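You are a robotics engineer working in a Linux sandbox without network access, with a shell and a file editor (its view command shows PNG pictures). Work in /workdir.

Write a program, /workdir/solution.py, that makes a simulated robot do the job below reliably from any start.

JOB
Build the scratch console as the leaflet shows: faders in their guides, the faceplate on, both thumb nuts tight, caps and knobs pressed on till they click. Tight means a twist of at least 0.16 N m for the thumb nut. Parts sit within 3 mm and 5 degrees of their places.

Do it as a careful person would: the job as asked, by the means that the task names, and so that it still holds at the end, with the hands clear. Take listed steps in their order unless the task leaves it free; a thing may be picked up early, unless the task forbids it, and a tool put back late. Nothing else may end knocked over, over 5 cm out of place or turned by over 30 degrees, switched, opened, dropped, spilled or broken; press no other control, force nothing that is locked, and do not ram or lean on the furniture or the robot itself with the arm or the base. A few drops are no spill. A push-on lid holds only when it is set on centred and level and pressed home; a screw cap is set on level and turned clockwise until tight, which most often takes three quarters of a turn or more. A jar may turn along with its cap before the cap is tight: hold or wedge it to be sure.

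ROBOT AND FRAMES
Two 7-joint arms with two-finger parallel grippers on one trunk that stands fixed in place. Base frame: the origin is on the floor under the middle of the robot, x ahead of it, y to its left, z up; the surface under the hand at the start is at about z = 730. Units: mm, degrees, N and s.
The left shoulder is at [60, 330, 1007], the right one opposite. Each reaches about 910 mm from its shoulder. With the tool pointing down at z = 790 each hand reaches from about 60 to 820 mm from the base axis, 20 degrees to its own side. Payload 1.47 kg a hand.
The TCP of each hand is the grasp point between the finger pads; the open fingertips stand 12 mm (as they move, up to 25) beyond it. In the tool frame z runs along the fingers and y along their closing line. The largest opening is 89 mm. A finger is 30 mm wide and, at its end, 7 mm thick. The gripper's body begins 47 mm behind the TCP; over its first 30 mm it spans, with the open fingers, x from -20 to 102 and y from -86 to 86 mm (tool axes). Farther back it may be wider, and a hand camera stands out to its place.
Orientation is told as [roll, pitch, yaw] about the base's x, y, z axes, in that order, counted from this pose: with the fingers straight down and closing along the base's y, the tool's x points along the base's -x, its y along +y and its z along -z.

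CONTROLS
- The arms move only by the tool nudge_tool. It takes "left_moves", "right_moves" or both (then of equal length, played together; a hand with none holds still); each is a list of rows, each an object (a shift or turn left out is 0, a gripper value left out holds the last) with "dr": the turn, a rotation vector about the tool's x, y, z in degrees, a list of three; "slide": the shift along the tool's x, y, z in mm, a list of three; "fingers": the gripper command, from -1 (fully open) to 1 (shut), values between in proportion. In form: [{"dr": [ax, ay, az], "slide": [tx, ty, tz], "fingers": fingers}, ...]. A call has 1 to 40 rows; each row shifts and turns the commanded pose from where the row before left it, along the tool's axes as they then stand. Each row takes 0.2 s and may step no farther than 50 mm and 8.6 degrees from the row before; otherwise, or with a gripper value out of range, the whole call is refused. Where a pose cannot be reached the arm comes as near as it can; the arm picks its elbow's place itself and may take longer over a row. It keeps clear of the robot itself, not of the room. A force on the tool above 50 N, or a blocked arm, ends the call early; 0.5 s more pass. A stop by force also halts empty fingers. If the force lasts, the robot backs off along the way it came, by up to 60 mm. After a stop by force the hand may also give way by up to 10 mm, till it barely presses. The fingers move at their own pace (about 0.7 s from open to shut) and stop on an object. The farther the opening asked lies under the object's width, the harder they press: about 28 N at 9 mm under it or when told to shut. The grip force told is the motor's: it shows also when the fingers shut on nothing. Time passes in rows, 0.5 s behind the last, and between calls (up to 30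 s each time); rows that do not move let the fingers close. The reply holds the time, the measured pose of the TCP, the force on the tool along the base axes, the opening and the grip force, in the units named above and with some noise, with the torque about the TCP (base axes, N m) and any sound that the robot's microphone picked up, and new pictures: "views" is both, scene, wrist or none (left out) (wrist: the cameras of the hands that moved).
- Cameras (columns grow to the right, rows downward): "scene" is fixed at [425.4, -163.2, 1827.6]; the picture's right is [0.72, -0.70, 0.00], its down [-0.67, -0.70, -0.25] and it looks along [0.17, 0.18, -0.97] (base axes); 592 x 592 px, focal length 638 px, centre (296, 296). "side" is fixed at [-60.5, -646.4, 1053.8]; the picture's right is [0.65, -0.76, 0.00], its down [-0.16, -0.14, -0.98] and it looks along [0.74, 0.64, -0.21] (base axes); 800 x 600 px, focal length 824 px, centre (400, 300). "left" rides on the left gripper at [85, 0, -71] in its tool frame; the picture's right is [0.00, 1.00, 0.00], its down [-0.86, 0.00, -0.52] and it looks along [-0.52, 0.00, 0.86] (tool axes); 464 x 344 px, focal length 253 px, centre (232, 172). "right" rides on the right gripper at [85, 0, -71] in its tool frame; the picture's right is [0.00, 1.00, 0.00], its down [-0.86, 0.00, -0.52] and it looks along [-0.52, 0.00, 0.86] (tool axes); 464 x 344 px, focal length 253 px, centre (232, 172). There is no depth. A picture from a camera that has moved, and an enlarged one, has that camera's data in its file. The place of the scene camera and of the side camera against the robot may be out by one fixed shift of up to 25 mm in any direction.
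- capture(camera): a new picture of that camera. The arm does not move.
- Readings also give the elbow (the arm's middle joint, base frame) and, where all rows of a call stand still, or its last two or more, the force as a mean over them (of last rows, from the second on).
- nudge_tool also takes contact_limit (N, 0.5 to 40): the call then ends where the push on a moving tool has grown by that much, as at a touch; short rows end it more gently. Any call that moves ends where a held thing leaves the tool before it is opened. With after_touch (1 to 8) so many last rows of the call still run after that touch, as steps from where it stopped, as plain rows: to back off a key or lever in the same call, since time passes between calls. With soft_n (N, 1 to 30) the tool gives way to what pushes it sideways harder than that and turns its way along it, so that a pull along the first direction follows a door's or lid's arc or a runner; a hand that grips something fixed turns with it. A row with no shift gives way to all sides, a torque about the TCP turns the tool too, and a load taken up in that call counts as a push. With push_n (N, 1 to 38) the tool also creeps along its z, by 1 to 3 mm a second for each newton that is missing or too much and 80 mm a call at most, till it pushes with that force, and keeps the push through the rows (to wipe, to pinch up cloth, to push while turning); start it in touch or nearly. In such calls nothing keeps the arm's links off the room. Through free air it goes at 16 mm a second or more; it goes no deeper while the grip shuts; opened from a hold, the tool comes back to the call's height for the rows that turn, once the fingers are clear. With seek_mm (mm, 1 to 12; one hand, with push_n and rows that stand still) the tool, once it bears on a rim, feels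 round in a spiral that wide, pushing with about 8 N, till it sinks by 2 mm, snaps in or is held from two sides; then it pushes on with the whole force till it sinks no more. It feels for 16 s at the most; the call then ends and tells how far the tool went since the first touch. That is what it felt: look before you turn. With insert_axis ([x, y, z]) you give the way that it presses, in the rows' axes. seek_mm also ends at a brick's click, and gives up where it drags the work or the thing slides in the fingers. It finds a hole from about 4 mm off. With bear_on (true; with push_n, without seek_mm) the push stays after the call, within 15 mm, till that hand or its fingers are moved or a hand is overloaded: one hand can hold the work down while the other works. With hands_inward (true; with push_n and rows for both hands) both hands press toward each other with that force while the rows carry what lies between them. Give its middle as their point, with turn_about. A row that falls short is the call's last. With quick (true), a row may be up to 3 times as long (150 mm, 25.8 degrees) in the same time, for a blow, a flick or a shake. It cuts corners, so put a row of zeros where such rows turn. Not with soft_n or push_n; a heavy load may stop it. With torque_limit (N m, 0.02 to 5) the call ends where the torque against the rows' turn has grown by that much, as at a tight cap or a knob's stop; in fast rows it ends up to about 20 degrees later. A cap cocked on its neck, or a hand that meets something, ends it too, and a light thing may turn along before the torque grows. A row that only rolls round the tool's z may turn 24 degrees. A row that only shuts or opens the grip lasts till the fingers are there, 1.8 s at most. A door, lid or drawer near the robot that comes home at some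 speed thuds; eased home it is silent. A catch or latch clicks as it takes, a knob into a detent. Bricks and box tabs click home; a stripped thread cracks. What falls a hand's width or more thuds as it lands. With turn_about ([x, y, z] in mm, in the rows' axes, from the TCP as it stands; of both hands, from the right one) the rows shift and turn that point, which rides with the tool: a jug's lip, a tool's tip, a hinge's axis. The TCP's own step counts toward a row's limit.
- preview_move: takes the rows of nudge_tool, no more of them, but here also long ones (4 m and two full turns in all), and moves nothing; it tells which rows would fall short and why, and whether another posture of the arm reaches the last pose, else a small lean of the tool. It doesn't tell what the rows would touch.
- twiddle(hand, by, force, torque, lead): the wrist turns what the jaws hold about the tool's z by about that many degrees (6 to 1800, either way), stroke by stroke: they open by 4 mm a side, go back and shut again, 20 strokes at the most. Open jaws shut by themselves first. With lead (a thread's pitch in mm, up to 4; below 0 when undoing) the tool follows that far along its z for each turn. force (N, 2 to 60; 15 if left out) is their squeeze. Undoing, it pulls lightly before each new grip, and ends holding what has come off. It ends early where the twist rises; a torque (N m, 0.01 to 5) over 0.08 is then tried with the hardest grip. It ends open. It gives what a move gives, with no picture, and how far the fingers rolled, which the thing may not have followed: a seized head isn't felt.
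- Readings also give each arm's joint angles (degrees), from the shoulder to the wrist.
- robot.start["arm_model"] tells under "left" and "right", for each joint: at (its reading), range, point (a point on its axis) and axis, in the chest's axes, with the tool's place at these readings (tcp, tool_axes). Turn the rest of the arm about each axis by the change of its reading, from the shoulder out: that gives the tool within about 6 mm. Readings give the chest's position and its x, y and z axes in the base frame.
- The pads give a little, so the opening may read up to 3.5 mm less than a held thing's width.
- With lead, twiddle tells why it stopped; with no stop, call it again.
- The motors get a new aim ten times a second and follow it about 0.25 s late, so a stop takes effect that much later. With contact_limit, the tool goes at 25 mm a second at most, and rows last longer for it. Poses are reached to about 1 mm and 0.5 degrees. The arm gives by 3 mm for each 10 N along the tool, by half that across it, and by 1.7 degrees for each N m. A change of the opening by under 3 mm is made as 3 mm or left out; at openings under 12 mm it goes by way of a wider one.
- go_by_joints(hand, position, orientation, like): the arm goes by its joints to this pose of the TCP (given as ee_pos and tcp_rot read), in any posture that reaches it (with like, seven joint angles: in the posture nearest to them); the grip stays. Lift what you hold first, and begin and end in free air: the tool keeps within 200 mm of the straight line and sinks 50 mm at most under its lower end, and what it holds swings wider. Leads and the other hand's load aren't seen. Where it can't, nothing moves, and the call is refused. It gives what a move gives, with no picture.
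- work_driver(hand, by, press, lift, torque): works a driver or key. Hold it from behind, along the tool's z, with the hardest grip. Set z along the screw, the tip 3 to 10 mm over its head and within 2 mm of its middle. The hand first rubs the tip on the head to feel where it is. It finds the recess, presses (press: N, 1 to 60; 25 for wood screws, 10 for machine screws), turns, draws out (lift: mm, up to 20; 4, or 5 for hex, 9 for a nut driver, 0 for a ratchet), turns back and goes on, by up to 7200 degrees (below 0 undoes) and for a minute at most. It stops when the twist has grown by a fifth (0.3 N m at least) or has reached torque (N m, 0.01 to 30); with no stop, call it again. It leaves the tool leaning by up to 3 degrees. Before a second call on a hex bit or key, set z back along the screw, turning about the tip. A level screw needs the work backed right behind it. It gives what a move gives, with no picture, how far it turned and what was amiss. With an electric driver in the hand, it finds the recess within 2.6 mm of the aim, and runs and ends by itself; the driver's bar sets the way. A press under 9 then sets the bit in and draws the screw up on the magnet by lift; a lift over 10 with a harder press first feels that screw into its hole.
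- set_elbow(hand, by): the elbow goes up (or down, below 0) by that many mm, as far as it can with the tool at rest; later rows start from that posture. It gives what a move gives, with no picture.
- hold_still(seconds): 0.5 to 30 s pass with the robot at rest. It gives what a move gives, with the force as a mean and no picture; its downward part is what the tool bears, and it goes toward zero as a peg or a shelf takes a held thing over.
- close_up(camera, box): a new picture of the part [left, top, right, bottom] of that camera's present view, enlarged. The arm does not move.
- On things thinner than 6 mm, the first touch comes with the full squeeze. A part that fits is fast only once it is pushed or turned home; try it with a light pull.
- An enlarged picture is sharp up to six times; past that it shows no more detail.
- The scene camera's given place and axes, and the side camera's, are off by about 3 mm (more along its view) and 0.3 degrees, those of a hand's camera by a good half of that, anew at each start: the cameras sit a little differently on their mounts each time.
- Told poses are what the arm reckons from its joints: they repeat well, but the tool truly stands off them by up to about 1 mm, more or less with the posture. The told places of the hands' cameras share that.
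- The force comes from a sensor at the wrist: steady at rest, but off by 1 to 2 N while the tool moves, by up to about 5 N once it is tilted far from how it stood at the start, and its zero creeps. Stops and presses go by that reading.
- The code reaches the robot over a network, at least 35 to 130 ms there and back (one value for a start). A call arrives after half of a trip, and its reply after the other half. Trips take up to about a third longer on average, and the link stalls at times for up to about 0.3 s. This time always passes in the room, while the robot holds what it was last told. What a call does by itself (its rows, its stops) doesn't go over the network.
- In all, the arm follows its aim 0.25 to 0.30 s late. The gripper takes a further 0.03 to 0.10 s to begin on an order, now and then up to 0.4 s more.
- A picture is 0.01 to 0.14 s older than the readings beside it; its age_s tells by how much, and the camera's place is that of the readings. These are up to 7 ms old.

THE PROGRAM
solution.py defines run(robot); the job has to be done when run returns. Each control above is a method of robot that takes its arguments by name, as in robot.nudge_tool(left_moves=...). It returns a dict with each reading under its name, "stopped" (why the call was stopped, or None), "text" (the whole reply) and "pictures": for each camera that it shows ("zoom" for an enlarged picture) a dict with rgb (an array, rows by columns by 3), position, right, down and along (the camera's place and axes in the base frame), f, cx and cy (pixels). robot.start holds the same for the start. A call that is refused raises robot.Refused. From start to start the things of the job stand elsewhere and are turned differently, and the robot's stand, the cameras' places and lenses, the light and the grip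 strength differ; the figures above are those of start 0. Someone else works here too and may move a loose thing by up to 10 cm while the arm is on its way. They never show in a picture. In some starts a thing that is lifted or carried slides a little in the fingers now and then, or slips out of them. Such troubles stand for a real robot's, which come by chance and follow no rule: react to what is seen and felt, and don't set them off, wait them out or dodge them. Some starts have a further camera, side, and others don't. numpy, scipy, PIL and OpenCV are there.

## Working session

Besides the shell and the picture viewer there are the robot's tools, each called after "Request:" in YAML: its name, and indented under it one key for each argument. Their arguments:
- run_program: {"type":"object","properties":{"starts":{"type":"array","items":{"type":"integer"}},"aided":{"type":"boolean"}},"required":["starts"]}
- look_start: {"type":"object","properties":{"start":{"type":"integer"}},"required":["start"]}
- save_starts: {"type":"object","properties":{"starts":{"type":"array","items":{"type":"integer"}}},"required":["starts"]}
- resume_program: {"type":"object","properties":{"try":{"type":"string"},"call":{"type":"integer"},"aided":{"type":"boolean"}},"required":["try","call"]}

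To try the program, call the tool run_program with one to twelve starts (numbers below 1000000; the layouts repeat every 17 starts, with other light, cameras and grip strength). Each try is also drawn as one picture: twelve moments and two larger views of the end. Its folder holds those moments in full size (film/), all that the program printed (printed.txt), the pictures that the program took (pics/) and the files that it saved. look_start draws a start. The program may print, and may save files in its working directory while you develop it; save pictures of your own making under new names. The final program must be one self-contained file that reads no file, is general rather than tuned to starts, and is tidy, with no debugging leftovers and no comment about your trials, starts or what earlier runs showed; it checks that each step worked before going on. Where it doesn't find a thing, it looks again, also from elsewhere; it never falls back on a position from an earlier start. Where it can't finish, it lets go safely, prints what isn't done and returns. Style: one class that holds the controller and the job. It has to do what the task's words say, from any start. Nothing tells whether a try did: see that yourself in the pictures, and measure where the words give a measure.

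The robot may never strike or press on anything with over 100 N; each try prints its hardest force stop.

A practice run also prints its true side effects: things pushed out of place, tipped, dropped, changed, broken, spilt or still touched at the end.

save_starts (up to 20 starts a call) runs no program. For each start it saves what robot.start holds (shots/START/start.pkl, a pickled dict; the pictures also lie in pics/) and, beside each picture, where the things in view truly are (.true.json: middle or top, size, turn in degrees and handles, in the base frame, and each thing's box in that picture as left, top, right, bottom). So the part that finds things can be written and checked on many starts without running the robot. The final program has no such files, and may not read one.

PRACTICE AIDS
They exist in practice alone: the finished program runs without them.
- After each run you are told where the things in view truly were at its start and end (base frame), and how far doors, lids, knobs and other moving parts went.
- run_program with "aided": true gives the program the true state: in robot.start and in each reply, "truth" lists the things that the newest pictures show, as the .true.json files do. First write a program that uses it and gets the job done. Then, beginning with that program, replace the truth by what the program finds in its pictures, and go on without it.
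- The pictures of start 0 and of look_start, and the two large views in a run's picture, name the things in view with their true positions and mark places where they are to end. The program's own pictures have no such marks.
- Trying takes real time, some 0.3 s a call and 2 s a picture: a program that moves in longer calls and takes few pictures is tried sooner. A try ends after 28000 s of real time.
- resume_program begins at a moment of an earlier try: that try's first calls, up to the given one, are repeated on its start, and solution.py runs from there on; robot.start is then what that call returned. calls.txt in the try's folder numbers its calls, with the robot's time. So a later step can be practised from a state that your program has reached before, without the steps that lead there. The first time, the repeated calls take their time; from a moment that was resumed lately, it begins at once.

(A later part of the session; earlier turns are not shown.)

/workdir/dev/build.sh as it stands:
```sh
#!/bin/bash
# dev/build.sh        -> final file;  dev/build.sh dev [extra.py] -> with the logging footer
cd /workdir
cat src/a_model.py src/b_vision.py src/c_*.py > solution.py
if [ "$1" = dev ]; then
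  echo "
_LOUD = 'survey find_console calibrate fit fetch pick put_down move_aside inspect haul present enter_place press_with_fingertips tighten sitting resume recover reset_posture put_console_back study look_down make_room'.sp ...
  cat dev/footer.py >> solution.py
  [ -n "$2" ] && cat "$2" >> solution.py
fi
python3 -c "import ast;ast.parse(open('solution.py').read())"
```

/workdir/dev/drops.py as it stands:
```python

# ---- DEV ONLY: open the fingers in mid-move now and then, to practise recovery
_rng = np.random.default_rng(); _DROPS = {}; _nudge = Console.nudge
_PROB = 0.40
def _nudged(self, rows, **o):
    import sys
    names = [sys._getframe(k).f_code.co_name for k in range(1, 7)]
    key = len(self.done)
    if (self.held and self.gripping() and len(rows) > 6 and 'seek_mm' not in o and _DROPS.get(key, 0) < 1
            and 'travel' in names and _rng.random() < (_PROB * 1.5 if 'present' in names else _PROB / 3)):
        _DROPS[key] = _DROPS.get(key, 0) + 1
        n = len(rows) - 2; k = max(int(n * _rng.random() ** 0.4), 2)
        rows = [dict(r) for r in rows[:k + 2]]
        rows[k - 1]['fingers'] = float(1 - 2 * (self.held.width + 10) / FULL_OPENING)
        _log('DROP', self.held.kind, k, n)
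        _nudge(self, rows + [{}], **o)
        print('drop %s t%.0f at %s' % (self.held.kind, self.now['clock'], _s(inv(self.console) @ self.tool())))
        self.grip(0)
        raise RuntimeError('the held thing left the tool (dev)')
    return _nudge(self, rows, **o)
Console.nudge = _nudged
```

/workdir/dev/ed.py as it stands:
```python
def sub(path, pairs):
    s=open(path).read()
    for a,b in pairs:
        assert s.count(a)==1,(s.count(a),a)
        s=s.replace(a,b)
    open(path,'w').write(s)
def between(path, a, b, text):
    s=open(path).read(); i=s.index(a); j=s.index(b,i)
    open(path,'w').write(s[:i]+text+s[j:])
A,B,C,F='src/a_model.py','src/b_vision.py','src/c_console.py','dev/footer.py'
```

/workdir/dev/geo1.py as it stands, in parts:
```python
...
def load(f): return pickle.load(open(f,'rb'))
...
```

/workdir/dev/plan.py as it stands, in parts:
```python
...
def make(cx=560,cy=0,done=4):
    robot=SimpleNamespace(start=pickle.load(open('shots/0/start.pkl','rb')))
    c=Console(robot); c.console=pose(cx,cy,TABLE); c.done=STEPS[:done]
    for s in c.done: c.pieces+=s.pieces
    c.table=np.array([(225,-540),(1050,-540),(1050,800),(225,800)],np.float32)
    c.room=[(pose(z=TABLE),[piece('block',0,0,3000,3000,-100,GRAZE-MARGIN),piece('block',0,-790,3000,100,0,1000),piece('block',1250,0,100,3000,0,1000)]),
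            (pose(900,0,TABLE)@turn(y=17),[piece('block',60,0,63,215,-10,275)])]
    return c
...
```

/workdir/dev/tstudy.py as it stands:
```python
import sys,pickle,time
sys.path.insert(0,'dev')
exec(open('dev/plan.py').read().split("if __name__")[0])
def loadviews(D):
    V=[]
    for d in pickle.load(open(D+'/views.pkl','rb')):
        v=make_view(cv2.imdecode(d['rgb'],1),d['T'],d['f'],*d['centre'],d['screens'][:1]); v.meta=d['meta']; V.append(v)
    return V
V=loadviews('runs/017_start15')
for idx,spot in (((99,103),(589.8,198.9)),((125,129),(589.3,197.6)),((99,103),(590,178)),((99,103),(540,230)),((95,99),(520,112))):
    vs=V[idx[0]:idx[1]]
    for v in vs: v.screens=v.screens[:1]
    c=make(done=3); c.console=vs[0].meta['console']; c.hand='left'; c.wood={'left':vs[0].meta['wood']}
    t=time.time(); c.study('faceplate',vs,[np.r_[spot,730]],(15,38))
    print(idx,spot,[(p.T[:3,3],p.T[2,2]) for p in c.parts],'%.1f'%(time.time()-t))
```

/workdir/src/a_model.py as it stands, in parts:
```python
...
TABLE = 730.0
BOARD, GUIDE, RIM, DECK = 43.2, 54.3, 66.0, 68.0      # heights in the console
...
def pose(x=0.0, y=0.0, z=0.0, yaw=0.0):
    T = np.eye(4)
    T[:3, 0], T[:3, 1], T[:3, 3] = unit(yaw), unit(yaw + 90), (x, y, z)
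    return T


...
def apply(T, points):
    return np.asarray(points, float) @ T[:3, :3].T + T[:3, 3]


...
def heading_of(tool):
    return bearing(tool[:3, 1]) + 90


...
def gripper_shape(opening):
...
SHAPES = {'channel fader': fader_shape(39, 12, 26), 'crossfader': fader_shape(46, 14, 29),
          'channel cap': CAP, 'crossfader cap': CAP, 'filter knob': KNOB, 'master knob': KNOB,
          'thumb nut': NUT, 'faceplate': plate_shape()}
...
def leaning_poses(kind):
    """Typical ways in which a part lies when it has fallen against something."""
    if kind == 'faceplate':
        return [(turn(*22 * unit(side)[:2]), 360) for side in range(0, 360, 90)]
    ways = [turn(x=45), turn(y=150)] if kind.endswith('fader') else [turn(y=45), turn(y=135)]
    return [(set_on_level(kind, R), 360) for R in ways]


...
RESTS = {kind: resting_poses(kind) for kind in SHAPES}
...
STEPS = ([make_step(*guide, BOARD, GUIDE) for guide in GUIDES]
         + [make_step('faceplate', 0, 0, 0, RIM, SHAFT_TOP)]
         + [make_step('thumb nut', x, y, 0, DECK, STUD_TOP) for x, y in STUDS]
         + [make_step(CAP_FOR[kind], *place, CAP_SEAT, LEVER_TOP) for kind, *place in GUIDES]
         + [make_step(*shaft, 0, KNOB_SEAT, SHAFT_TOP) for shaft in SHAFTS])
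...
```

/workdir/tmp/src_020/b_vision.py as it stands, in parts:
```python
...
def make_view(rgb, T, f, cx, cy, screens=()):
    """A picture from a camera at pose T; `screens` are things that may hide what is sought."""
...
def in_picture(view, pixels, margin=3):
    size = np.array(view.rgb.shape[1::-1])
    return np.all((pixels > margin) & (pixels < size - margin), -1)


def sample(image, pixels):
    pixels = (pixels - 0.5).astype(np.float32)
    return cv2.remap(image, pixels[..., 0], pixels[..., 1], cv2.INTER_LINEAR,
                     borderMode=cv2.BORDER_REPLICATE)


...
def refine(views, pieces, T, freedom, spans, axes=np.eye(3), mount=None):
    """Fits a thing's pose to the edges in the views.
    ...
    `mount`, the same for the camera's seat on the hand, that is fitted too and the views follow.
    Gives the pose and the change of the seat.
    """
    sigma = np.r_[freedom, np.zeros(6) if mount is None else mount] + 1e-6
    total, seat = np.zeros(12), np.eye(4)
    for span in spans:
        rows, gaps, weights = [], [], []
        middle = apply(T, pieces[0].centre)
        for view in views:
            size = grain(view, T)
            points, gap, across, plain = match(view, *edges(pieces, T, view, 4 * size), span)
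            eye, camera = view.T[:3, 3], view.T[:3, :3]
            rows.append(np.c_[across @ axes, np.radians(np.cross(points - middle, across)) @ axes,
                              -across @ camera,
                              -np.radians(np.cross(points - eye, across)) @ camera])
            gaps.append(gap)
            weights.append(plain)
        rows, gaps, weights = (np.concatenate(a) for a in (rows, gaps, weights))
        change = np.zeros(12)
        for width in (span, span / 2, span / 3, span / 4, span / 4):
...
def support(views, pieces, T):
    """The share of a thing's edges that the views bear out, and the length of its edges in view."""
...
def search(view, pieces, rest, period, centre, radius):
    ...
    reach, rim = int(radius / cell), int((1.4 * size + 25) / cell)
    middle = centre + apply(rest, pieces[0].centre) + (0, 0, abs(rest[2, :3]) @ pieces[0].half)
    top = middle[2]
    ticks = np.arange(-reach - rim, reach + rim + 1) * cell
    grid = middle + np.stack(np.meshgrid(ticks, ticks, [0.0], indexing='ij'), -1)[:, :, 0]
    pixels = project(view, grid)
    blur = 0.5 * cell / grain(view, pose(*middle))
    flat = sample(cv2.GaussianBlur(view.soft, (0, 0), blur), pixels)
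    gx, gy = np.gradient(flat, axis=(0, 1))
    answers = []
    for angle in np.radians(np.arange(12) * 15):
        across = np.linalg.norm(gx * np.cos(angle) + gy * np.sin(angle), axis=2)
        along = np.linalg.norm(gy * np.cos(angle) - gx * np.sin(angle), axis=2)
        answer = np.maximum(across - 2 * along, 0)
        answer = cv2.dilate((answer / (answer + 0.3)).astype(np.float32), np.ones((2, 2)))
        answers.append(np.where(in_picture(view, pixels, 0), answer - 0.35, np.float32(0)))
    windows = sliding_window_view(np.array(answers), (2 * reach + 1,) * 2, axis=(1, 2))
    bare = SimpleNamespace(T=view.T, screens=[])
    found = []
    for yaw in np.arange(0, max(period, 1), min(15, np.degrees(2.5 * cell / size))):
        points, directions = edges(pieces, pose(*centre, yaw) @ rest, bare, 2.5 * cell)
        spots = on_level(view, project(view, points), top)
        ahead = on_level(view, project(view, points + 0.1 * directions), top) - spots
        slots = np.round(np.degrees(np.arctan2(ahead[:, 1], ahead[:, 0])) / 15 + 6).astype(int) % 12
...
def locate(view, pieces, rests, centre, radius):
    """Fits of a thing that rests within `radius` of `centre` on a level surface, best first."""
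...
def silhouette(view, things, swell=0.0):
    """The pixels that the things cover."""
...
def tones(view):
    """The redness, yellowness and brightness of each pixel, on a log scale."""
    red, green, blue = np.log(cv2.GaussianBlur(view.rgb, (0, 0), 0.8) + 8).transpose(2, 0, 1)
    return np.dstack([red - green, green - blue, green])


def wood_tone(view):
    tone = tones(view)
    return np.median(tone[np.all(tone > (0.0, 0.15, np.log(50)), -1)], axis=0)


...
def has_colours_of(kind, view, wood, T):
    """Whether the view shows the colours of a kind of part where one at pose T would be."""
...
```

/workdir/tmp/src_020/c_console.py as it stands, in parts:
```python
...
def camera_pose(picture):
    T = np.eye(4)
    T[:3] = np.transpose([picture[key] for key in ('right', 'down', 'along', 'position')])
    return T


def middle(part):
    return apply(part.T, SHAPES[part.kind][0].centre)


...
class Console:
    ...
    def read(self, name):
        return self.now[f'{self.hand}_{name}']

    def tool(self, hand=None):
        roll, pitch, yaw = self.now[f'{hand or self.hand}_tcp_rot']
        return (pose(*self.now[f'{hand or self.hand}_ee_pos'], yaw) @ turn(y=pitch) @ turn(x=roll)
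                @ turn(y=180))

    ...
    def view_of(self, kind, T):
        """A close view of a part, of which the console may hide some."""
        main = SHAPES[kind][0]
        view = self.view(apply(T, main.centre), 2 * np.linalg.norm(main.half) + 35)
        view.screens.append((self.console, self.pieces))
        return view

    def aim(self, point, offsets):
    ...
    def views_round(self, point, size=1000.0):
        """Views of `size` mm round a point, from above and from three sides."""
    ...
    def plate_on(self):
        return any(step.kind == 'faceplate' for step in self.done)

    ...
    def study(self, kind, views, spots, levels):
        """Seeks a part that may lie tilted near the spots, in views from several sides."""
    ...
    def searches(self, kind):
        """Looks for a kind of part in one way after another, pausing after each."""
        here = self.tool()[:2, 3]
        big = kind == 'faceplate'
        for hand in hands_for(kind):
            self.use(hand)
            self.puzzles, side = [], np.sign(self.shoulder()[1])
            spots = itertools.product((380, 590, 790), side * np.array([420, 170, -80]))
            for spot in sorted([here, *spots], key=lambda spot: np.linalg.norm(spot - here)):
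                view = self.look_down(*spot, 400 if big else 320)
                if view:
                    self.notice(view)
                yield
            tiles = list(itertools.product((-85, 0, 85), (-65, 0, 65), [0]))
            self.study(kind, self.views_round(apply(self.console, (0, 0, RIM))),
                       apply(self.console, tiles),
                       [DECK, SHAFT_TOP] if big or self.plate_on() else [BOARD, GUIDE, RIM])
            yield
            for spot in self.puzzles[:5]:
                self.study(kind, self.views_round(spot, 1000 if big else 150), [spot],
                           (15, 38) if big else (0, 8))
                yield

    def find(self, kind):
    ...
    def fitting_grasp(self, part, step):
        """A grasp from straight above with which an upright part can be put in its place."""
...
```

View /workdir/tmp/m.png

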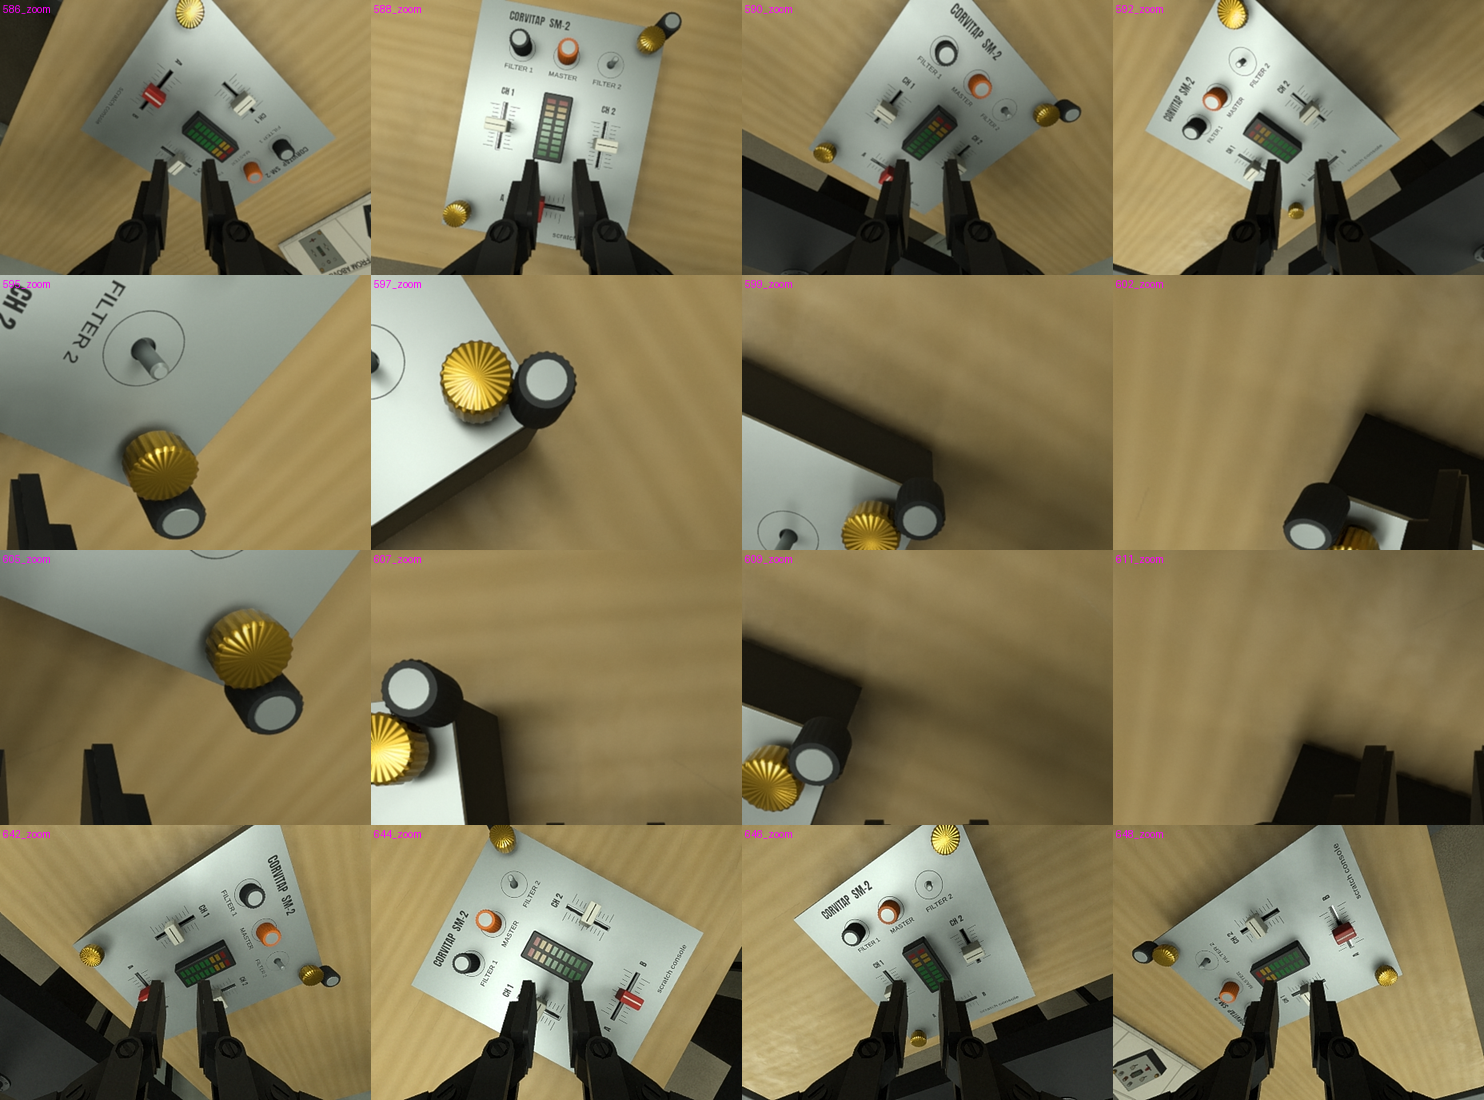

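```bash
cd /workdir; sed -n 1,25p dev/plan.py; cat > dev/tstudy4.py <<'EOF'
exec(open('dev/tstudy.py').read().split("V=loadviews")[0])
import json,glob
from PIL import Image
M=np.eye(4); M[:3,:3]=np.array([[0,1,0],[-0.857,0,-0.515],[-0.515,0,0.857]]).T; M[:3,3]=(85,0,-71)
def pic(D,n):
    f=glob.glob('%s/pics/%03d_*.png'%(D,n))[0]; j=json.load(open(f[:-3]+'json')); T=camera_pose(j)
    return make_view(np.array(Image.open(f).convert('RGB')),T,j['f'],j['cx'],j['cy'],[(T@inv(M),gripper_shape(20))])
D='runs/020_start102'
c=make(done=11); c.hand='right'; c.wood={'right':wood_tone(pic(D,570))}
vs=[pic(D,n) for n in (586,588,590,592)]
T,seat=refine(vs,c.pieces,pose(509,49,TABLE,-1),(10,10,.3,0,0,5),np.geomspace(8,.7,8),mount=(3,3,3,.4,.4,.4)); c.console=T
print(T[:3,3],support(vs,c.pieces,T))
if __name__=='__main__':
    kind='filter knob'; pieces=SHAPES[kind]
    for vi,view in enumerate(vs):
        for tile,r in (((85,-65,DECK),55),((95,-77,DECK),35)):
            for f in locate(view,pieces,RESTS[kind]+leaning_poses(kind),apply(T,tile),r)[:3]:
                print(vi,r,apply(inv(T)@f.T,pieces[0].centre),'%.2f'%f.T[2,2],'%.2f %.0f'%(f.share,f.merit),[has_colours_of(kind,v,c.wood['right'],f.T) for v in vs])
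EOF
python3 dev/tstudy4.py
```

```text
"""offline planner coverage: plan.py kind n [console_x console_y done]"""
import sys, pickle, time
exec(open('src/a_model.py').read()+open('src/b_vision.py').read()+open('src/c_console.py').read())
np.set_printoptions(suppress=True,precision=1,linewidth=170)
def make(cx=560,cy=0,done=4):
    robot=SimpleNamespace(start=pickle.load(open('shots/0/start.pkl','rb')))
    c=Console(robot); c.console=pose(cx,cy,TABLE); c.done=STEPS[:done]
    for s in c.done: c.pieces+=s.pieces
    c.table=np.array([(225,-540),(1050,-540),(1050,800),(225,800)],np.float32)
    c.room=[(pose(z=TABLE),[piece('block',0,0,3000,3000,-100,GRAZE-MARGIN),piece('block',0,-790,3000,100,0,1000),piece('block',1250,0,100,3000,0,1000)]),
            (pose(900,0,TABLE)@turn(y=17),[piece('block',60,0,63,215,-10,275)])]
    return c
def solve(c,part,step):
    trace=[]
    for _ in range(8):
        c.hand=hands_for(part.kind)[0]; part.sure=True
        if c.fitting_grasp(part,step): return trace,True
        for c.hand in hands_for(part.kind):
            plan=c.moving_plan(part)
            if plan: break
        if not plan:
            def haul(shift): c.console=pose(*shift)@c.console; trace.append('haul%s'%shift[:2].round())
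            c.haul=haul
            try: c.make_room(part); continue
            except RuntimeError: return trace,False
[509.   49.3 730.2] (np.float64(0.846359707415834), np.float64(8950.979065759415))
0 55 [ 27.6 -28.6  82.4] -0.71 0.51 0 [False, np.False_, np.False_, np.True_]
0 55 [ 36.4 -37.6  76.7] 1.00 0.00 -0 [False, np.False_, np.False_, np.False_]
0 55 [ 36.4 -39.1  79.3] -1.00 0.00 -0 [False, np.False_, np.False_, np.False_]
0 35 [ 86.6 -93.8  76.7] 1.00 0.00 -0 [False, np.False_, np.False_, np.True_]
0 35 [ 77.9 -51.2  79.3] -1.00 0.00 -0 [False, np.False_, np.False_, np.False_]
0 35 [114.8 -75.9  78.3] 0.00 0.00 -0 [False, False, False, False]
1 55 [123.2 -94.8  76.7] 1.00 0.72 46 [False, False, False, False]
1 55 [125.  -94.6  78.3] -0.00 0.52 3 [False, False, np.True_, False]
1 55 [103.9 -78.3  82.4] -0.71 0.51 1 [False, False, False, False]
1 35 [123.2 -94.8  76.7] 1.00 0.71 45 [False, False, False, False]
1 35 [125.  -94.5  78.3] -0.00 0.53 4 [False, False, np.True_, False]
1 35 [105.6 -81.7  79.3] -1.00 0.46 -5 [False, False, False, False]
2 55 [122.7 -94.7  76.7] 1.00 0.72 45 [False, False, False, False]
2 55 [122.2 -95.3  78.3] 0.00 0.59 18 [False, False, False, False]
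2 55 [122.3 -93.2  79.3] -1.00 0.58 12 [False, False, False, False]
2 35 [122.7 -94.7  76.7] 1.00 0.72 45 [False, False, False, False]
2 35 [122.3 -93.2  79.3] -1.00 0.57 12 [False, False, False, False]
2 35 [105.3 -80.1  82.4] -0.71 0.55 6 [False, False, False, False]
3 55 [106.5 -80.4  81.4] 0.71 0.55 8 [False, False, False, False]
3 55 [104.4 -79.6  82.3] -0.71 0.55 5 [False, False, False, False]
3 55 [104.1 -78.9  79.3] -1.00 0.55 5 [False, False, False, False]
3 35 [105.1 -79.2  81.4] 0.71 0.59 15 [False, False, False, False]
3 35 [105.5 -79.8  78.3] -0.00 0.59 12 [False, False, False, False]
3 35 [105.3 -79.1  78.3] -0.00 0.57 11 [False, False, False, False]
```

```bash
cd /workdir; python3 - <<'EOF'
import sys; sys.path.insert(0,'dev')
from ed import *
sub(C,[('''        view = self.view(apply(T, main.centre), 2 * np.linalg.norm(main.half) + 35)
        view.screens.append((self.console, self.pieces))
        return view
''','''        return self.screen(self.view(apply(T, main.centre), 2 * np.linalg.norm(main.half) + 35))

    def screen(self, view):
        """Notes in a view that the console, and the fitted parts in sight, may hide things."""
        in_sight = itertools.takewhile(lambda step: step.kind != 'faceplate', self.done[::-1])
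        view.screens.append((self.console, self.pieces))
        view.screened |= silhouette(view, [(self.console, step.pieces) for step in in_sight], 1.0)
        return view
'''),
('''        for view in views:
            view.screens.append((self.console, self.pieces))
        for spot, level, view in itertools.product(spots, levels, views):
''','''        for spot, level, view in itertools.product(spots, levels, map(self.screen, views)):
'''),
('''            tiles = list(itertools.product((-85, 0, 85), (-65, 0, 65), [0]))
            self.study(kind, self.views_round(apply(self.console, (0, 0, RIM))),
                       apply(self.console, tiles),
                       [DECK, SHAFT_TOP] if big or self.plate_on() else [BOARD, GUIDE, RIM])
            yield
            for spot in self.puzzles[:5]:
                self.study(kind, self.views_round(spot, 1000 if big else 150), [spot],
                           (15, 38) if big else (0, 8))
                yield
''','''            tiles = apply(self.console, list(itertools.product((0, -85, 85), (0, -65, 65), [RIM])))
            levels = (DECK, SHAFT_TOP) if big or self.plate_on() else (BOARD, GUIDE, RIM)
            self.study(kind, self.views_round(tiles[0]), tiles, levels)
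            yield
            for spot in self.puzzles[:5]:
                self.study(kind, self.views_round(spot, 1000 if big else 150), [spot],
                           (15, 38) if big else (0, 8))
                yield
            for corner in tiles[[4, 5, 7, 8]]:
                self.study(kind, self.views_round(corner), tiles, levels)
                yield
''')])
sub(B,[('''    gx, gy = np.gradient(flat, axis=(0, 1))
''','''    gx, gy = np.gradient(flat, axis=(0, 1))
    shown = in_picture(view, pixels, 0) & (sample(view.screened.astype(np.float32), pixels) == 0)
'''),
("np.where(in_picture(view, pixels, 0), answer - 0.35, np.float32(0))","np.where(shown, answer - 0.35, np.float32(0))")])
EOF
cat > dev/tstudy5.py <<'EOF'
__name__='x'
exec(open('dev/tstudy4.py').read())
tiles = apply(c.console, list(itertools.product((0, -85, 85), (0, -65, 65), [RIM])))
for kind in ('filter knob','channel cap','thumb nut'):
    for v in vs: v.screens=v.screens[:1]
    c.parts=[]; t=time.time(); c.study(kind,vs,tiles,(DECK,SHAFT_TOP)); print(kind,[(middle(p),p.T[2,2]) for p in c.parts],time.time()-t)
    if c.parts and kind=='filter knob':
        g=c.fitting_grasp(c.parts[0],STEPS[11]); print(g and (g.tool[:3,3],g.opening,heading_of(g.tool)))
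EOF
python3 dev/tstudy5.py
```

```text
[509.   49.3 730.2] (np.float64(0.846359707415834), np.float64(8950.979065759415))
filter knob [(array([630.1, -47.4, 807.3]), np.float64(0.9989327379280619))] 37.646305084228516
(array([630.3, -46.4, 829.2]), 34.8, np.float64(-33.659879236085345))
channel cap [(array([630.3, -47.7, 807. ]), np.float64(0.010931527274782108))] 37.30746030807495
thumb nut [] 48.30731654167175
```

```bash
cd /workdir; cat > dev/tcol.py <<'EOF'
exec(open('dev/tstudy.py').read().split("V=loadviews")[0])
import glob
def stats(kind,view,wood,T):
    tone=tones(view)-wood
    shape=silhouette(view,[(T,SHAPES[kind])])&~view.screened
    rim=silhouette(view,[(T,SHAPES[kind])],8.0)&~shape&~view.screened
    if shape.sum()<20 or not rim.any(): return None
    return np.r_[np.percentile(tone[shape][:,2],(15,40,70))-np.median(tone[rim,2]), np.percentile(tone[shape][:,2],(15,40,70))]
out={'channel cap':[],'filter knob':[]}
for D in sorted(glob.glob('runs/019_*')):
    for d in pickle.load(open(D+'/views.pkl','rb')):
        if not d['fits'] or d['meta']['wood'] is None or len(d['screens'])>1 and d['meta']['opening']<24 and d['screens'][1][1] is None: continue
        T,pieces=d['fits'][-1]
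        kind='channel cap' if len(pieces)==3 and abs(pieces[0].half[1]-11)<.01 else 'filter knob' if len(pieces)==4 and abs(pieces[0].half[0]-10.4)<.01 else None
        if not kind: continue
        v=make_view(cv2.imdecode(d['rgb'],1),d['T'],d['f'],*d['centre'],d['screens'][:1])
        if not has_colours_of(kind,v,d['meta']['wood'],T) or support([v],pieces,T)[0]<.7: continue
        s=stats(kind,v,d['meta']['wood'],T)
        if s is not None: out[kind].append(np.r_[s,T[2,3]>780])
for k,a in out.items():
    a=np.array(a)
    for on in (0,1):
        b=a[a[:,-1]==on]; print(k,'on console' if on else 'table',len(b)); print(np.percentile(b[:,:-1],(0,5,50,95,100),axis=0).round(2))
EOF
python3 dev/tcol.py
```

```text
channel cap table 108
[[-1.1 -0.9 -0.7 -1.4 -1.1 -1. ]
 [-0.9 -0.7 -0.5 -1.2 -1.  -0.7]
 [-0.2  0.2  0.4 -0.7 -0.2  0. ]
 [ 0.2  0.5  0.6 -0.1  0.4  0.4]
 [ 0.3  0.6  0.7  0.2  0.5  0.5]]
channel cap on console 34
[[-1.1 -0.8 -0.7 -1.3 -0.9 -0.6]
 [-1.1 -0.7 -0.6 -1.2 -0.8 -0.5]
 [-0.7 -0.5 -0.2 -0.7 -0.6 -0.2]
 [-0.1  0.   0.3 -0.3 -0.   0.2]
 [-0.1  0.1  0.4 -0.1  0.1  0.4]]
filter knob table 42
[[-2.4 -2.1 -1.9 -2.6 -2.3 -2. ]
 [-2.2 -1.8 -1.6 -2.3 -2.  -1.8]
 [-1.3 -1.2 -0.6 -1.7 -1.5 -0.9]
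 [-1.  -0.7  0.4 -1.4 -0.9  0.1]
 [-0.9 -0.6  0.6 -1.2 -0.8  0.2]]
filter knob on console 28
[[-2.2 -1.8 -1.5 -2.3 -1.8 -1.6]
 [-2.2 -1.7 -1.5 -2.3 -1.8 -1.6]
 [-1.5 -1.2 -0.8 -1.9 -1.6 -1. ]
 [-1.2 -0.9 -0.4 -1.5 -1.2 -0.6]
 [-1.1 -0.8  0.3 -1.4 -0.7  0.3]]
```

```bash
cd /workdir; sed -i 's/_PROB = 0.40/_PROB = 0.50/; s/_DROPS.get(key, 0) < 1/_DROPS.get(key, 0) < 2/' dev/drops.py; dev/build.sh dev dev/drops.py; rm -rf runs/01[4-6]_*/pics runs/01[4-6]_*/views.pkl
```

```text
(no output)
```

Request:
run_program:
  starts: [51,52,53,54,56,57]
  aided: true

```text
start 51: the program ran to its end; ended at 5042 s after 1641 calls; force stops 0; side effects: none; picture: runs/021_start51/film.png
truly, at the start (base frame, mm): channel fader middle [546.0, -285.0, 751.0], turned 167.0 degrees; channel fader middle [478.0, -3.0, 751.0], turned -42.0 degrees; crossfader middle [797.0, -221.0, 751.0], turned -42.0 degrees; faceplate middle [665.0, 322.0, 740.0], turned -173.0 degrees; channel fader cap middle [570.0, -145.0, 736.0], turned 129.0 degrees; channel fader cap middle [602.0, -300.0, 736.0], turned 147.0 degrees; crossfader cap middle [700.0, -310.0, 736.0], turned 80.0 degrees; thumb nut middle [651.0, -85.0, 739.0], turned 5.0 degrees; thumb nut middle [743.0, -112.0, 739.0], turned -20.0 degrees; filter knob middle [462.0, -318.0, 740.0], turned -91.0 degrees; master knob middle [706.0, -236.0, 740.0], turned -176.0 degrees; filter knob middle [724.0, -191.0, 740.0], turned 47.0 degrees; console chassis middle [680.0, 50.0, 773.0], turned -90.0 degrees
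truly, at the end (base frame, mm): channel fader middle [504.0, 103.0, 794.0], turned 89.0 degrees; channel fader middle [484.0, -76.0, 751.0], turned -95.0 degrees; crossfader middle [797.0, -221.0, 751.0], turned -42.0 degrees; faceplate middle [665.0, 322.0, 740.0], turned -173.0 degrees; channel fader cap middle [570.0, -145.0, 736.0], turned 129.0 degrees; channel fader cap middle [602.0, -300.0, 736.0], turned 147.0 degrees; crossfader cap middle [700.0, -310.0, 736.0], turned 80.0 degrees; thumb nut middle [651.0, -85.0, 739.0], turned 5.0 degrees; thumb nut middle [743.0, -112.0, 739.0], turned -20.0 degrees; filter knob middle [462.0, -318.0, 740.0], turned -91.0 degrees; master knob middle [706.0, -236.0, 740.0], turned -176.0 degrees; filter knob middle [724.0, -191.0, 740.0], turned 47.0 degrees
drop channel fader t168 at <-10.2 56.5 149.3 x0>
!! t170 travel: the held thing left the tool (dev)
drop channel fader t606 at <-6.4 55.3 152.0 x-1>
!! t608 travel: the held thing left the tool (dev)
drop channel fader t771 at <-5.5 -55.0 152.9 x-0>
!! t773 travel: the held thing left the tool (dev)
drop channel fader t831 at <-9.2 -54.5 151.9 x0>
!! t833 travel: the held thing left the tool (dev)
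!! t1970 make_room: the channel fader cannot be gripped where it lies
!! t4982 travel: the hand did not get to its goal
!! t5006 travel: the hand did not get to its goal
!! t5030 travel: the hand did not get to its goal
Stopped: the hand did not get to its goal. Not fitted: channel fader, crossfader, faceplate, thumb nut, thumb nut, channel cap, channel cap, crossfader cap, filter knob, master knob, filter knob
calls 1641 views 696 clock 5042 cpu 3418 real 6339 MB 443

start 52: the program ran to its end; ended at 2356 s after 1125 calls; force stops 0; side effects: none; picture: runs/021_start52/film.png
truly, at the start (base frame, mm): channel fader middle [503.0, 110.0, 751.0], turned 1.0 degrees; channel fader middle [464.0, -356.0, 751.0], turned -172.0 degrees; crossfader middle [683.0, -272.0, 751.0], turned 25.0 degrees; faceplate middle [714.0, 415.0, 740.0], turned 125.0 degrees; channel fader cap middle [710.0, -160.0, 736.0], turned -75.0 degrees; channel fader cap middle [559.0, -224.0, 736.0], turned 10.0 degrees; crossfader cap middle [454.0, -104.0, 736.0], turned -148.0 degrees; thumb nut middle [630.0, -359.0, 739.0], turned -8.0 degrees; thumb nut middle [857.0, -283.0, 739.0], turned 118.0 degrees; filter knob middle [580.0, -323.0, 740.0], turned -29.0 degrees; master knob middle [638.0, -190.0, 740.0], turned 125.0 degrees; filter knob middle [439.0, -47.0, 740.0], turned 41.0 degrees; console chassis middle [680.0, 50.0, 773.0], turned -90.0 degrees
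truly, at the end (base frame, mm): channel fader middle [667.0, -8.0, 794.0], turned -92.0 degrees; channel fader middle [669.0, 102.0, 794.0], turned -91.0 degrees; crossfader middle [593.0, 49.0, 794.0], turned 178.0 degrees; faceplate middle [677.0, 46.0, 806.0], turned -92.0 degrees; channel fader cap middle [667.0, -8.0, 812.0], turned -92.0 degrees; channel fader cap middle [669.0, 102.0, 812.0], turned -92.0 degrees; crossfader cap middle [593.0, 49.0, 812.0], turned -2.0 degrees; thumb nut middle [779.0, -36.0, 807.0], turned -7.0 degrees; thumb nut middle [573.0, 129.0, 807.0], turned -106.0 degrees; filter knob middle [753.0, -3.0, 811.0], turned 109.0 degrees; master knob middle [754.0, 45.0, 811.0], turned 156.0 degrees; filter knob middle [756.0, 93.0, 811.0], turned 48.0 degrees
drop faceplate t335 at <107.2 126.4 145.6 x-91>
!! t336 travel: the held thing left the tool (dev)
drop thumb nut t736 at <-105.7 79.9 145.2 x48>
!! t738 travel: the held thing left the tool (dev)
drop thumb nut t911 at <-47.7 1.7 145.3 x49>
!! t912 travel: the held thing left the tool (dev)
drop channel cap t1240 at <46.0 -251.0 61.9 x103 t30>
!! t1241 travel: the held thing left the tool (dev)
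drop channel cap t1298 at <80.1 -264.1 62.2 x-49 t26>
!! t1299 travel: the held thing left the tool (dev)
drop crossfader cap t1547 at <-38.1 -60.9 146.0 x68>
!! t1548 travel: the held thing left the tool (dev)
drop filter knob t1644 at <16.4 -174.6 132.0 x24>
!! t1645 travel: the held thing left the tool (dev)
drop filter knob t1686 at <74.2 15.0 142.6 x31>
!! t1688 travel: the held thing left the tool (dev)
drop master knob t1838 at <78.2 0.3 144.1 x43>
!! t1840 travel: the held thing left the tool (dev)
drop master knob t1950 at <79.6 -0.9 154.3 x36>
!! t1951 travel: the held thing left the tool (dev)
drop filter knob t2171 at <101.2 -215.8 114.6 x-6>
!! t2172 travel: the held thing left the tool (dev)
drop filter knob t2206 at <78.2 -49.0 144.9 x-8>
!! t2207 travel: the held thing left the tool (dev)
The console is built.
calls 1125 views 326 clock 2356 cpu 444 real 2548 MB 245

start 53: the program ran to its end; ended at 2718 s after 1261 calls; force stops 0; side effects: none; picture: runs/021_start53/film.png
truly, at the start (base frame, mm): channel fader middle [528.0, -218.0, 751.0], turned -40.0 degrees; channel fader middle [426.0, -237.0, 751.0], turned 107.0 degrees; crossfader middle [598.0, -306.0, 751.0], turned -106.0 degrees; faceplate middle [462.0, 211.0, 740.0], turned 99.0 degrees; channel fader cap middle [701.0, -474.0, 736.0], turned -27.0 degrees; channel fader cap middle [727.0, -181.0, 736.0], turned 99.0 degrees; crossfader cap middle [714.0, -235.0, 736.0], turned 11.0 degrees; thumb nut middle [346.0, -453.0, 739.0], turned -107.0 degrees; thumb nut middle [714.0, -413.0, 739.0], turned -95.0 degrees; filter knob middle [603.0, -202.0, 740.0], turned 145.0 degrees; master knob middle [407.0, -139.0, 740.0], turned 51.0 degrees; filter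 knob middle [468.0, -338.0, 740.0], turned 40.0 degrees; console chassis middle [580.0, -50.0, 773.0], turned -90.0 degrees
truly, at the end (base frame, mm): channel fader middle [572.0, -105.0, 794.0], turned -90.0 degrees; channel fader middle [572.0, 5.0, 794.0], turned 90.0 degrees; crossfader middle [496.0, -49.0, 794.0], turned 180.0 degrees; faceplate middle [581.0, -50.0, 806.0], turned -90.0 degrees; channel fader cap middle [572.0, 5.0, 812.0], turned -90.0 degrees; channel fader cap middle [572.0, -105.0, 812.0], turned -90.0 degrees; crossfader cap middle [496.0, -49.0, 812.0], turned 0.0 degrees; thumb nut middle [685.0, -130.0, 807.0], turned -108.0 degrees; thumb nut middle [475.0, 30.0, 807.0], turned 19.0 degrees; filter knob middle [658.0, -98.0, 811.0], turned 60.0 degrees; master knob middle [658.0, -50.0, 811.0], turned 49.0 degrees; filter knob middle [658.0, -2.0, 811.0], turned 71.0 degrees
drop channel fader t158 at <-9.2 -54.7 152.0 x0>
!! t160 travel: the held thing left the tool (dev)
drop channel fader t299 at <-20.5 -439.5 58.0 x-133>
!! t301 travel: the held thing left the tool (dev)
drop crossfader t529 at <-74.1 -15.0 153.7 x83>
!! t531 travel: the held thing left the tool (dev)
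drop crossfader t681 at <-83.7 0.5 151.8 x90>
!! t683 travel: the held thing left the tool (dev)
drop faceplate t776 at <0.8 0.4 144.7 x180>
!! t778 travel: the held thing left the tool (dev)
!! t963 travel: stopped in row 6 (right hand): the held thing left the tool; the commanded pose is now the
!! t1003 travel: stopped in row 9 (right hand): the held thing left the tool; the commanded pose is now the
drop thumb nut t1064 at <106.1 -79.8 143.6 x15>
!! t1065 travel: the held thing left the tool (dev)
drop thumb nut t1095 at <105.2 -80.3 145.0 x13>
!! t1096 travel: the held thing left the tool (dev)
drop thumb nut t1393 at <-104.4 80.9 148.1 x38>
!! t1395 travel: the held thing left the tool (dev)
drop thumb nut t1504 at <-104.7 79.0 144.9 x48>
!! t1505 travel: the held thing left the tool (dev)
!! t1637 travel: stopped in row 6 (right hand): the held thing left the tool; the commanded pose is now the
!! t1723 travel: stopped in row 4 (right hand): the held thing left the tool; the commanded pose is now the
!! t1755 pick: the thumb nut is not between the fingers
drop channel cap t2141 at <49.0 -265.6 82.0 x91 t39>
!! t2142 travel: the held thing left the tool (dev)
!! t2276 travel: stopped in row 9 (right hand): the held thing left the tool; the commanded pose is now the
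drop filter knob t2453 at <70.1 -64.7 141.8 x-3>
!! t2454 travel: the held thing left the tool (dev)
drop filter knob t2572 at <73.0 -57.9 141.7 x-4>
!! t2573 travel: the held thing left the tool (dev)
The console is built.
calls 1261 views 408 clock 2718 cpu 645 real 2999 MB 280

start 54: the program ran to its end; ended at 2416 s after 1232 calls; force stops 0; side effects: none; picture: runs/021_start54/film.png
truly, at the start (base frame, mm): channel fader middle [718.0, -178.0, 751.0], turned -17.0 degrees; channel fader middle [624.0, -210.0, 751.0], turned -163.0 degrees; crossfader middle [771.0, -281.0, 751.0], turned 94.0 degrees; faceplate middle [534.0, 310.0, 740.0], turned 54.0 degrees; channel fader cap middle [530.0, -279.0, 736.0], turned -127.0 degrees; channel fader cap middle [532.0, -179.0, 736.0], turned -137.0 degrees; crossfader cap middle [425.0, -34.0, 736.0], turned -138.0 degrees; thumb nut middle [337.0, -142.0, 739.0], turned 31.0 degrees; thumb nut middle [589.0, -330.0, 739.0], turned -18.0 degrees; filter knob middle [421.0, -224.0, 740.0], turned -6.0 degrees; master knob middle [823.0, -355.0, 740.0], turned -150.0 degrees; filter knob middle [838.0, -58.0, 740.0], turned 56.0 degrees; console chassis middle [630.0, 0.0, 773.0], turned -90.0 degrees
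truly, at the end (base frame, mm): channel fader middle [617.0, -55.0, 794.0], turned 89.0 degrees; channel fader middle [618.0, 54.0, 794.0], turned 89.0 degrees; crossfader middle [542.0, 0.0, 794.0], turned 179.0 degrees; faceplate middle [626.0, 0.0, 806.0], turned -91.0 degrees; channel fader cap middle [617.0, -55.0, 812.0], turned -92.0 degrees; channel fader cap middle [618.0, 54.0, 812.0], turned -91.0 degrees; crossfader cap middle [542.0, 0.0, 812.0], turned 0.0 degrees; thumb nut middle [730.0, -81.0, 807.0], turned 17.0 degrees; thumb nut middle [522.0, 81.0, 807.0], turned 64.0 degrees; filter knob middle [705.0, 47.0, 811.0], turned -124.0 degrees; master knob middle [704.0, -1.0, 811.0], turned -151.0 degrees; filter knob middle [704.0, -49.0, 811.0], turned 173.0 degrees
drop channel fader t155 at <19.7 4.6 153.1 x-15>
!! t156 travel: the held thing left the tool (dev)
drop channel fader t288 at <67.6 -168.2 144.1 x31>
!! t289 travel: the held thing left the tool (dev)
drop channel fader t354 at <120.4 -129.1 139.4 x52>
!! t356 travel: the held thing left the tool (dev)
drop channel fader t389 at <25.8 -69.5 155.2 x13>
!! t391 travel: the held thing left the tool (dev)
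drop crossfader t479 at <16.9 -184.4 144.2 x59>
!! t480 travel: the held thing left the tool (dev)
drop faceplate t577 at <4.3 16.4 146.7 x-173>
!! t578 travel: the held thing left the tool (dev)
drop faceplate t741 at <-0.6 -0.1 144.4 x0>
!! t743 travel: the held thing left the tool (dev)
drop thumb nut t892 at <-26.6 -92.6 137.2 x25>
!! t893 travel: the held thing left the tool (dev)
drop thumb nut t1181 at <-105.2 80.3 143.6 x45>
!! t1183 travel: the held thing left the tool (dev)
drop channel cap t1539 at <36.3 -74.9 138.3 x-20>
!! t1540 travel: the held thing left the tool (dev)
drop channel cap t1592 at <60.5 -360.5 109.9 x-60>
!! t1593 travel: the held thing left the tool (dev)
drop channel cap t1694 at <-8.6 -55.2 145.3 x0>
!! t1696 travel: the held thing left the tool (dev)
drop channel cap t1733 at <37.1 -296.2 56.8 x-25>
!! t1734 travel: the held thing left the tool (dev)
drop crossfader cap t1861 at <-213.6 28.5 121.4 x-63 t30>
!! t1862 travel: the held thing left the tool (dev)
drop filter knob t1972 at <35.2 -38.9 144.6 x28>
!! t1973 travel: the held thing left the tool (dev)
drop filter knob t2008 at <4.2 -290.6 126.6 x5>
!! t2009 travel: the held thing left the tool (dev)
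drop filter knob t2214 at <78.8 -48.5 145.8 x-11>
!! t2216 travel: the held thing left the tool (dev)
drop filter knob t2302 at <77.5 -48.6 144.8 x-15>
!! t2304 travel: the held thing left the tool (dev)
The console is built.
calls 1232 views 356 clock 2416 cpu 457 real 2614 MB 261

start 56: the program ran to its end; ended at 588 s after 312 calls; force stops 0; side effects: none; picture: runs/021_start56/film.png
truly, at the start (base frame, mm): channel fader middle [727.0, -284.0, 751.0], turned -71.0 degrees; channel fader middle [610.0, -296.0, 751.0], turned -85.0 degrees; crossfader middle [477.0, -227.0, 751.0], turned 22.0 degrees; faceplate middle [638.0, 292.0, 740.0], turned 171.0 degrees; channel fader cap middle [486.0, 79.0, 736.0], turned 75.0 degrees; channel fader cap middle [737.0, -149.0, 736.0], turned -43.0 degrees; crossfader cap middle [568.0, -240.0, 736.0], turned 167.0 degrees; thumb nut middle [546.0, -346.0, 739.0], turned -116.0 degrees; thumb nut middle [491.0, -531.0, 739.0], turned -35.0 degrees; filter knob middle [568.0, -510.0, 740.0], turned -66.0 degrees; master knob middle [414.0, -222.0, 740.0], turned -131.0 degrees; filter knob middle [614.0, -386.0, 740.0], turned -139.0 degrees; console chassis middle [580.0, -50.0, 773.0], turned -90.0 degrees
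truly, at the end (base frame, mm): channel fader middle [572.0, -105.0, 794.0], turned -90.0 degrees; channel fader middle [572.0, 5.0, 794.0], turned -90.0 degrees; crossfader middle [489.0, -409.0, 751.0], turned -67.0 degrees; faceplate middle [638.0, 292.0, 740.0], turned 171.0 degrees; channel fader cap middle [486.0, 79.0, 736.0], turned 75.0 degrees; channel fader cap middle [737.0, -149.0, 736.0], turned -43.0 degrees; crossfader cap middle [580.0, -245.0, 736.0], turned 164.0 degrees; thumb nut middle [546.0, -346.0, 739.0], turned -116.0 degrees; thumb nut middle [491.0, -531.0, 739.0], turned -35.0 degrees; filter knob middle [568.0, -510.0, 740.0], turned -66.0 degrees; master knob middle [414.0, -222.0, 740.0], turned -131.0 degrees; filter knob middle [614.0, -386.0, 740.0], turned -139.0 degrees
drop channel fader t120 at <41.5 -70.2 143.5 x3>
!! t121 travel: the held thing left the tool (dev)
drop channel fader t177 at <75.8 -174.9 153.2 x40>
!! t178 travel: the held thing left the tool (dev)
drop crossfader t284 at <-96.6 -154.3 136.4 x-46>
!! t285 travel: the held thing left the tool (dev)
!! t434 pick: the hand met something on its way
!! t459 pick: the hand met something on its way
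!! t491 pick: the hand met something on its way
!! t517 pick: the hand met something on its way
drop crossfader t580 at <-69.6 -375.6 101.2 x108 t45>
!! t581 travel: the held thing left the tool (dev)
Stopped: the held thing left the tool (dev). Not fitted: crossfader, faceplate, thumb nut, thumb nut, channel cap, channel cap, crossfader cap, filter knob, master knob, filter knob
calls 312 views 112 clock 588 cpu 113 real 609 MB 156

start 57: the program ran to its end; ended at 2159 s after 926 calls; force stops 0; side effects: none; picture: runs/021_start57/film.png
truly, at the start (base frame, mm): channel fader middle [676.0, -455.0, 751.0], turned 74.0 degrees; channel fader middle [725.0, -328.0, 751.0], turned 45.0 degrees; crossfader middle [715.0, -527.0, 751.0], turned 69.0 degrees; faceplate middle [635.0, 250.0, 740.0], turned 19.0 degrees; channel fader cap middle [557.0, -215.0, 736.0], turned -65.0 degrees; channel fader cap middle [391.0, -300.0, 736.0], turned -173.0 degrees; crossfader cap middle [470.0, -417.0, 736.0], turned -170.0 degrees; thumb nut middle [578.0, -367.0, 739.0], turned 84.0 degrees; thumb nut middle [570.0, -322.0, 739.0], turned 161.0 degrees; filter knob middle [558.0, -266.0, 740.0], turned -160.0 degrees; master knob middle [338.0, -178.0, 740.0], turned 49.0 degrees; filter knob middle [504.0, -491.0, 740.0], turned -128.0 degrees; console chassis middle [630.0, -50.0, 773.0], turned -90.0 degrees
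truly, at the end (base frame, mm): channel fader middle [620.0, -105.0, 794.0], turned 90.0 degrees; channel fader middle [620.0, 4.0, 794.0], turned 90.0 degrees; crossfader middle [545.0, -51.0, 794.0], turned -180.0 degrees; faceplate middle [629.0, -51.0, 806.0], turned -90.0 degrees; channel fader cap middle [620.0, -105.0, 812.0], turned -90.0 degrees; channel fader cap middle [620.0, 4.0, 812.0], turned 90.0 degrees; crossfader cap middle [545.0, -51.0, 812.0], turned 0.0 degrees; thumb nut middle [523.0, 29.0, 807.0], turned 106.0 degrees; thumb nut middle [734.0, -130.0, 807.0], turned -172.0 degrees; filter knob middle [706.0, -3.0, 811.0], turned -144.0 degrees; master knob middle [707.0, -51.0, 811.0], turned -158.0 degrees; filter knob middle [707.0, -99.0, 811.0], turned -119.0 degrees
!! t409 make_room: the channel cap cannot be gripped where it lies
drop channel fader t454 at <69.7 -96.1 145.8 x-5>
!! t455 travel: the held thing left the tool (dev)
drop crossfader t628 at <52.8 -151.9 142.8 x45>
!! t629 travel: the held thing left the tool (dev)
drop crossfader t669 at <42.5 -137.1 152.4 x46>
!! t670 travel: the held thing left the tool (dev)
drop faceplate t780 at <6.4 19.7 144.9 x-173>
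!! t782 travel: the held thing left the tool (dev)
drop channel cap t1492 at <8.9 -81.6 135.1 x7>
!! t1493 travel: the held thing left the tool (dev)
drop channel cap t1574 at <31.7 -215.6 101.5 x30>
!! t1575 travel: the held thing left the tool (dev)
drop crossfader cap t1692 at <-86.0 -0.4 143.8 x90>
!! t1693 travel: the held thing left the tool (dev)
drop filter knob t1850 at <84.4 -91.8 141.7 x15>
!! t1851 travel: the held thing left the tool (dev)
drop master knob t1951 at <39.7 -93.8 130.2 x14>
!! t1952 travel: the held thing left the tool (dev)
drop master knob t2034 at <2.5 -235.1 61.5 x122 t9>
!! t2035 travel: the held thing left the tool (dev)
The console is built.
calls 926 views 279 clock 2159 cpu 435 real 2404 MB 223
```

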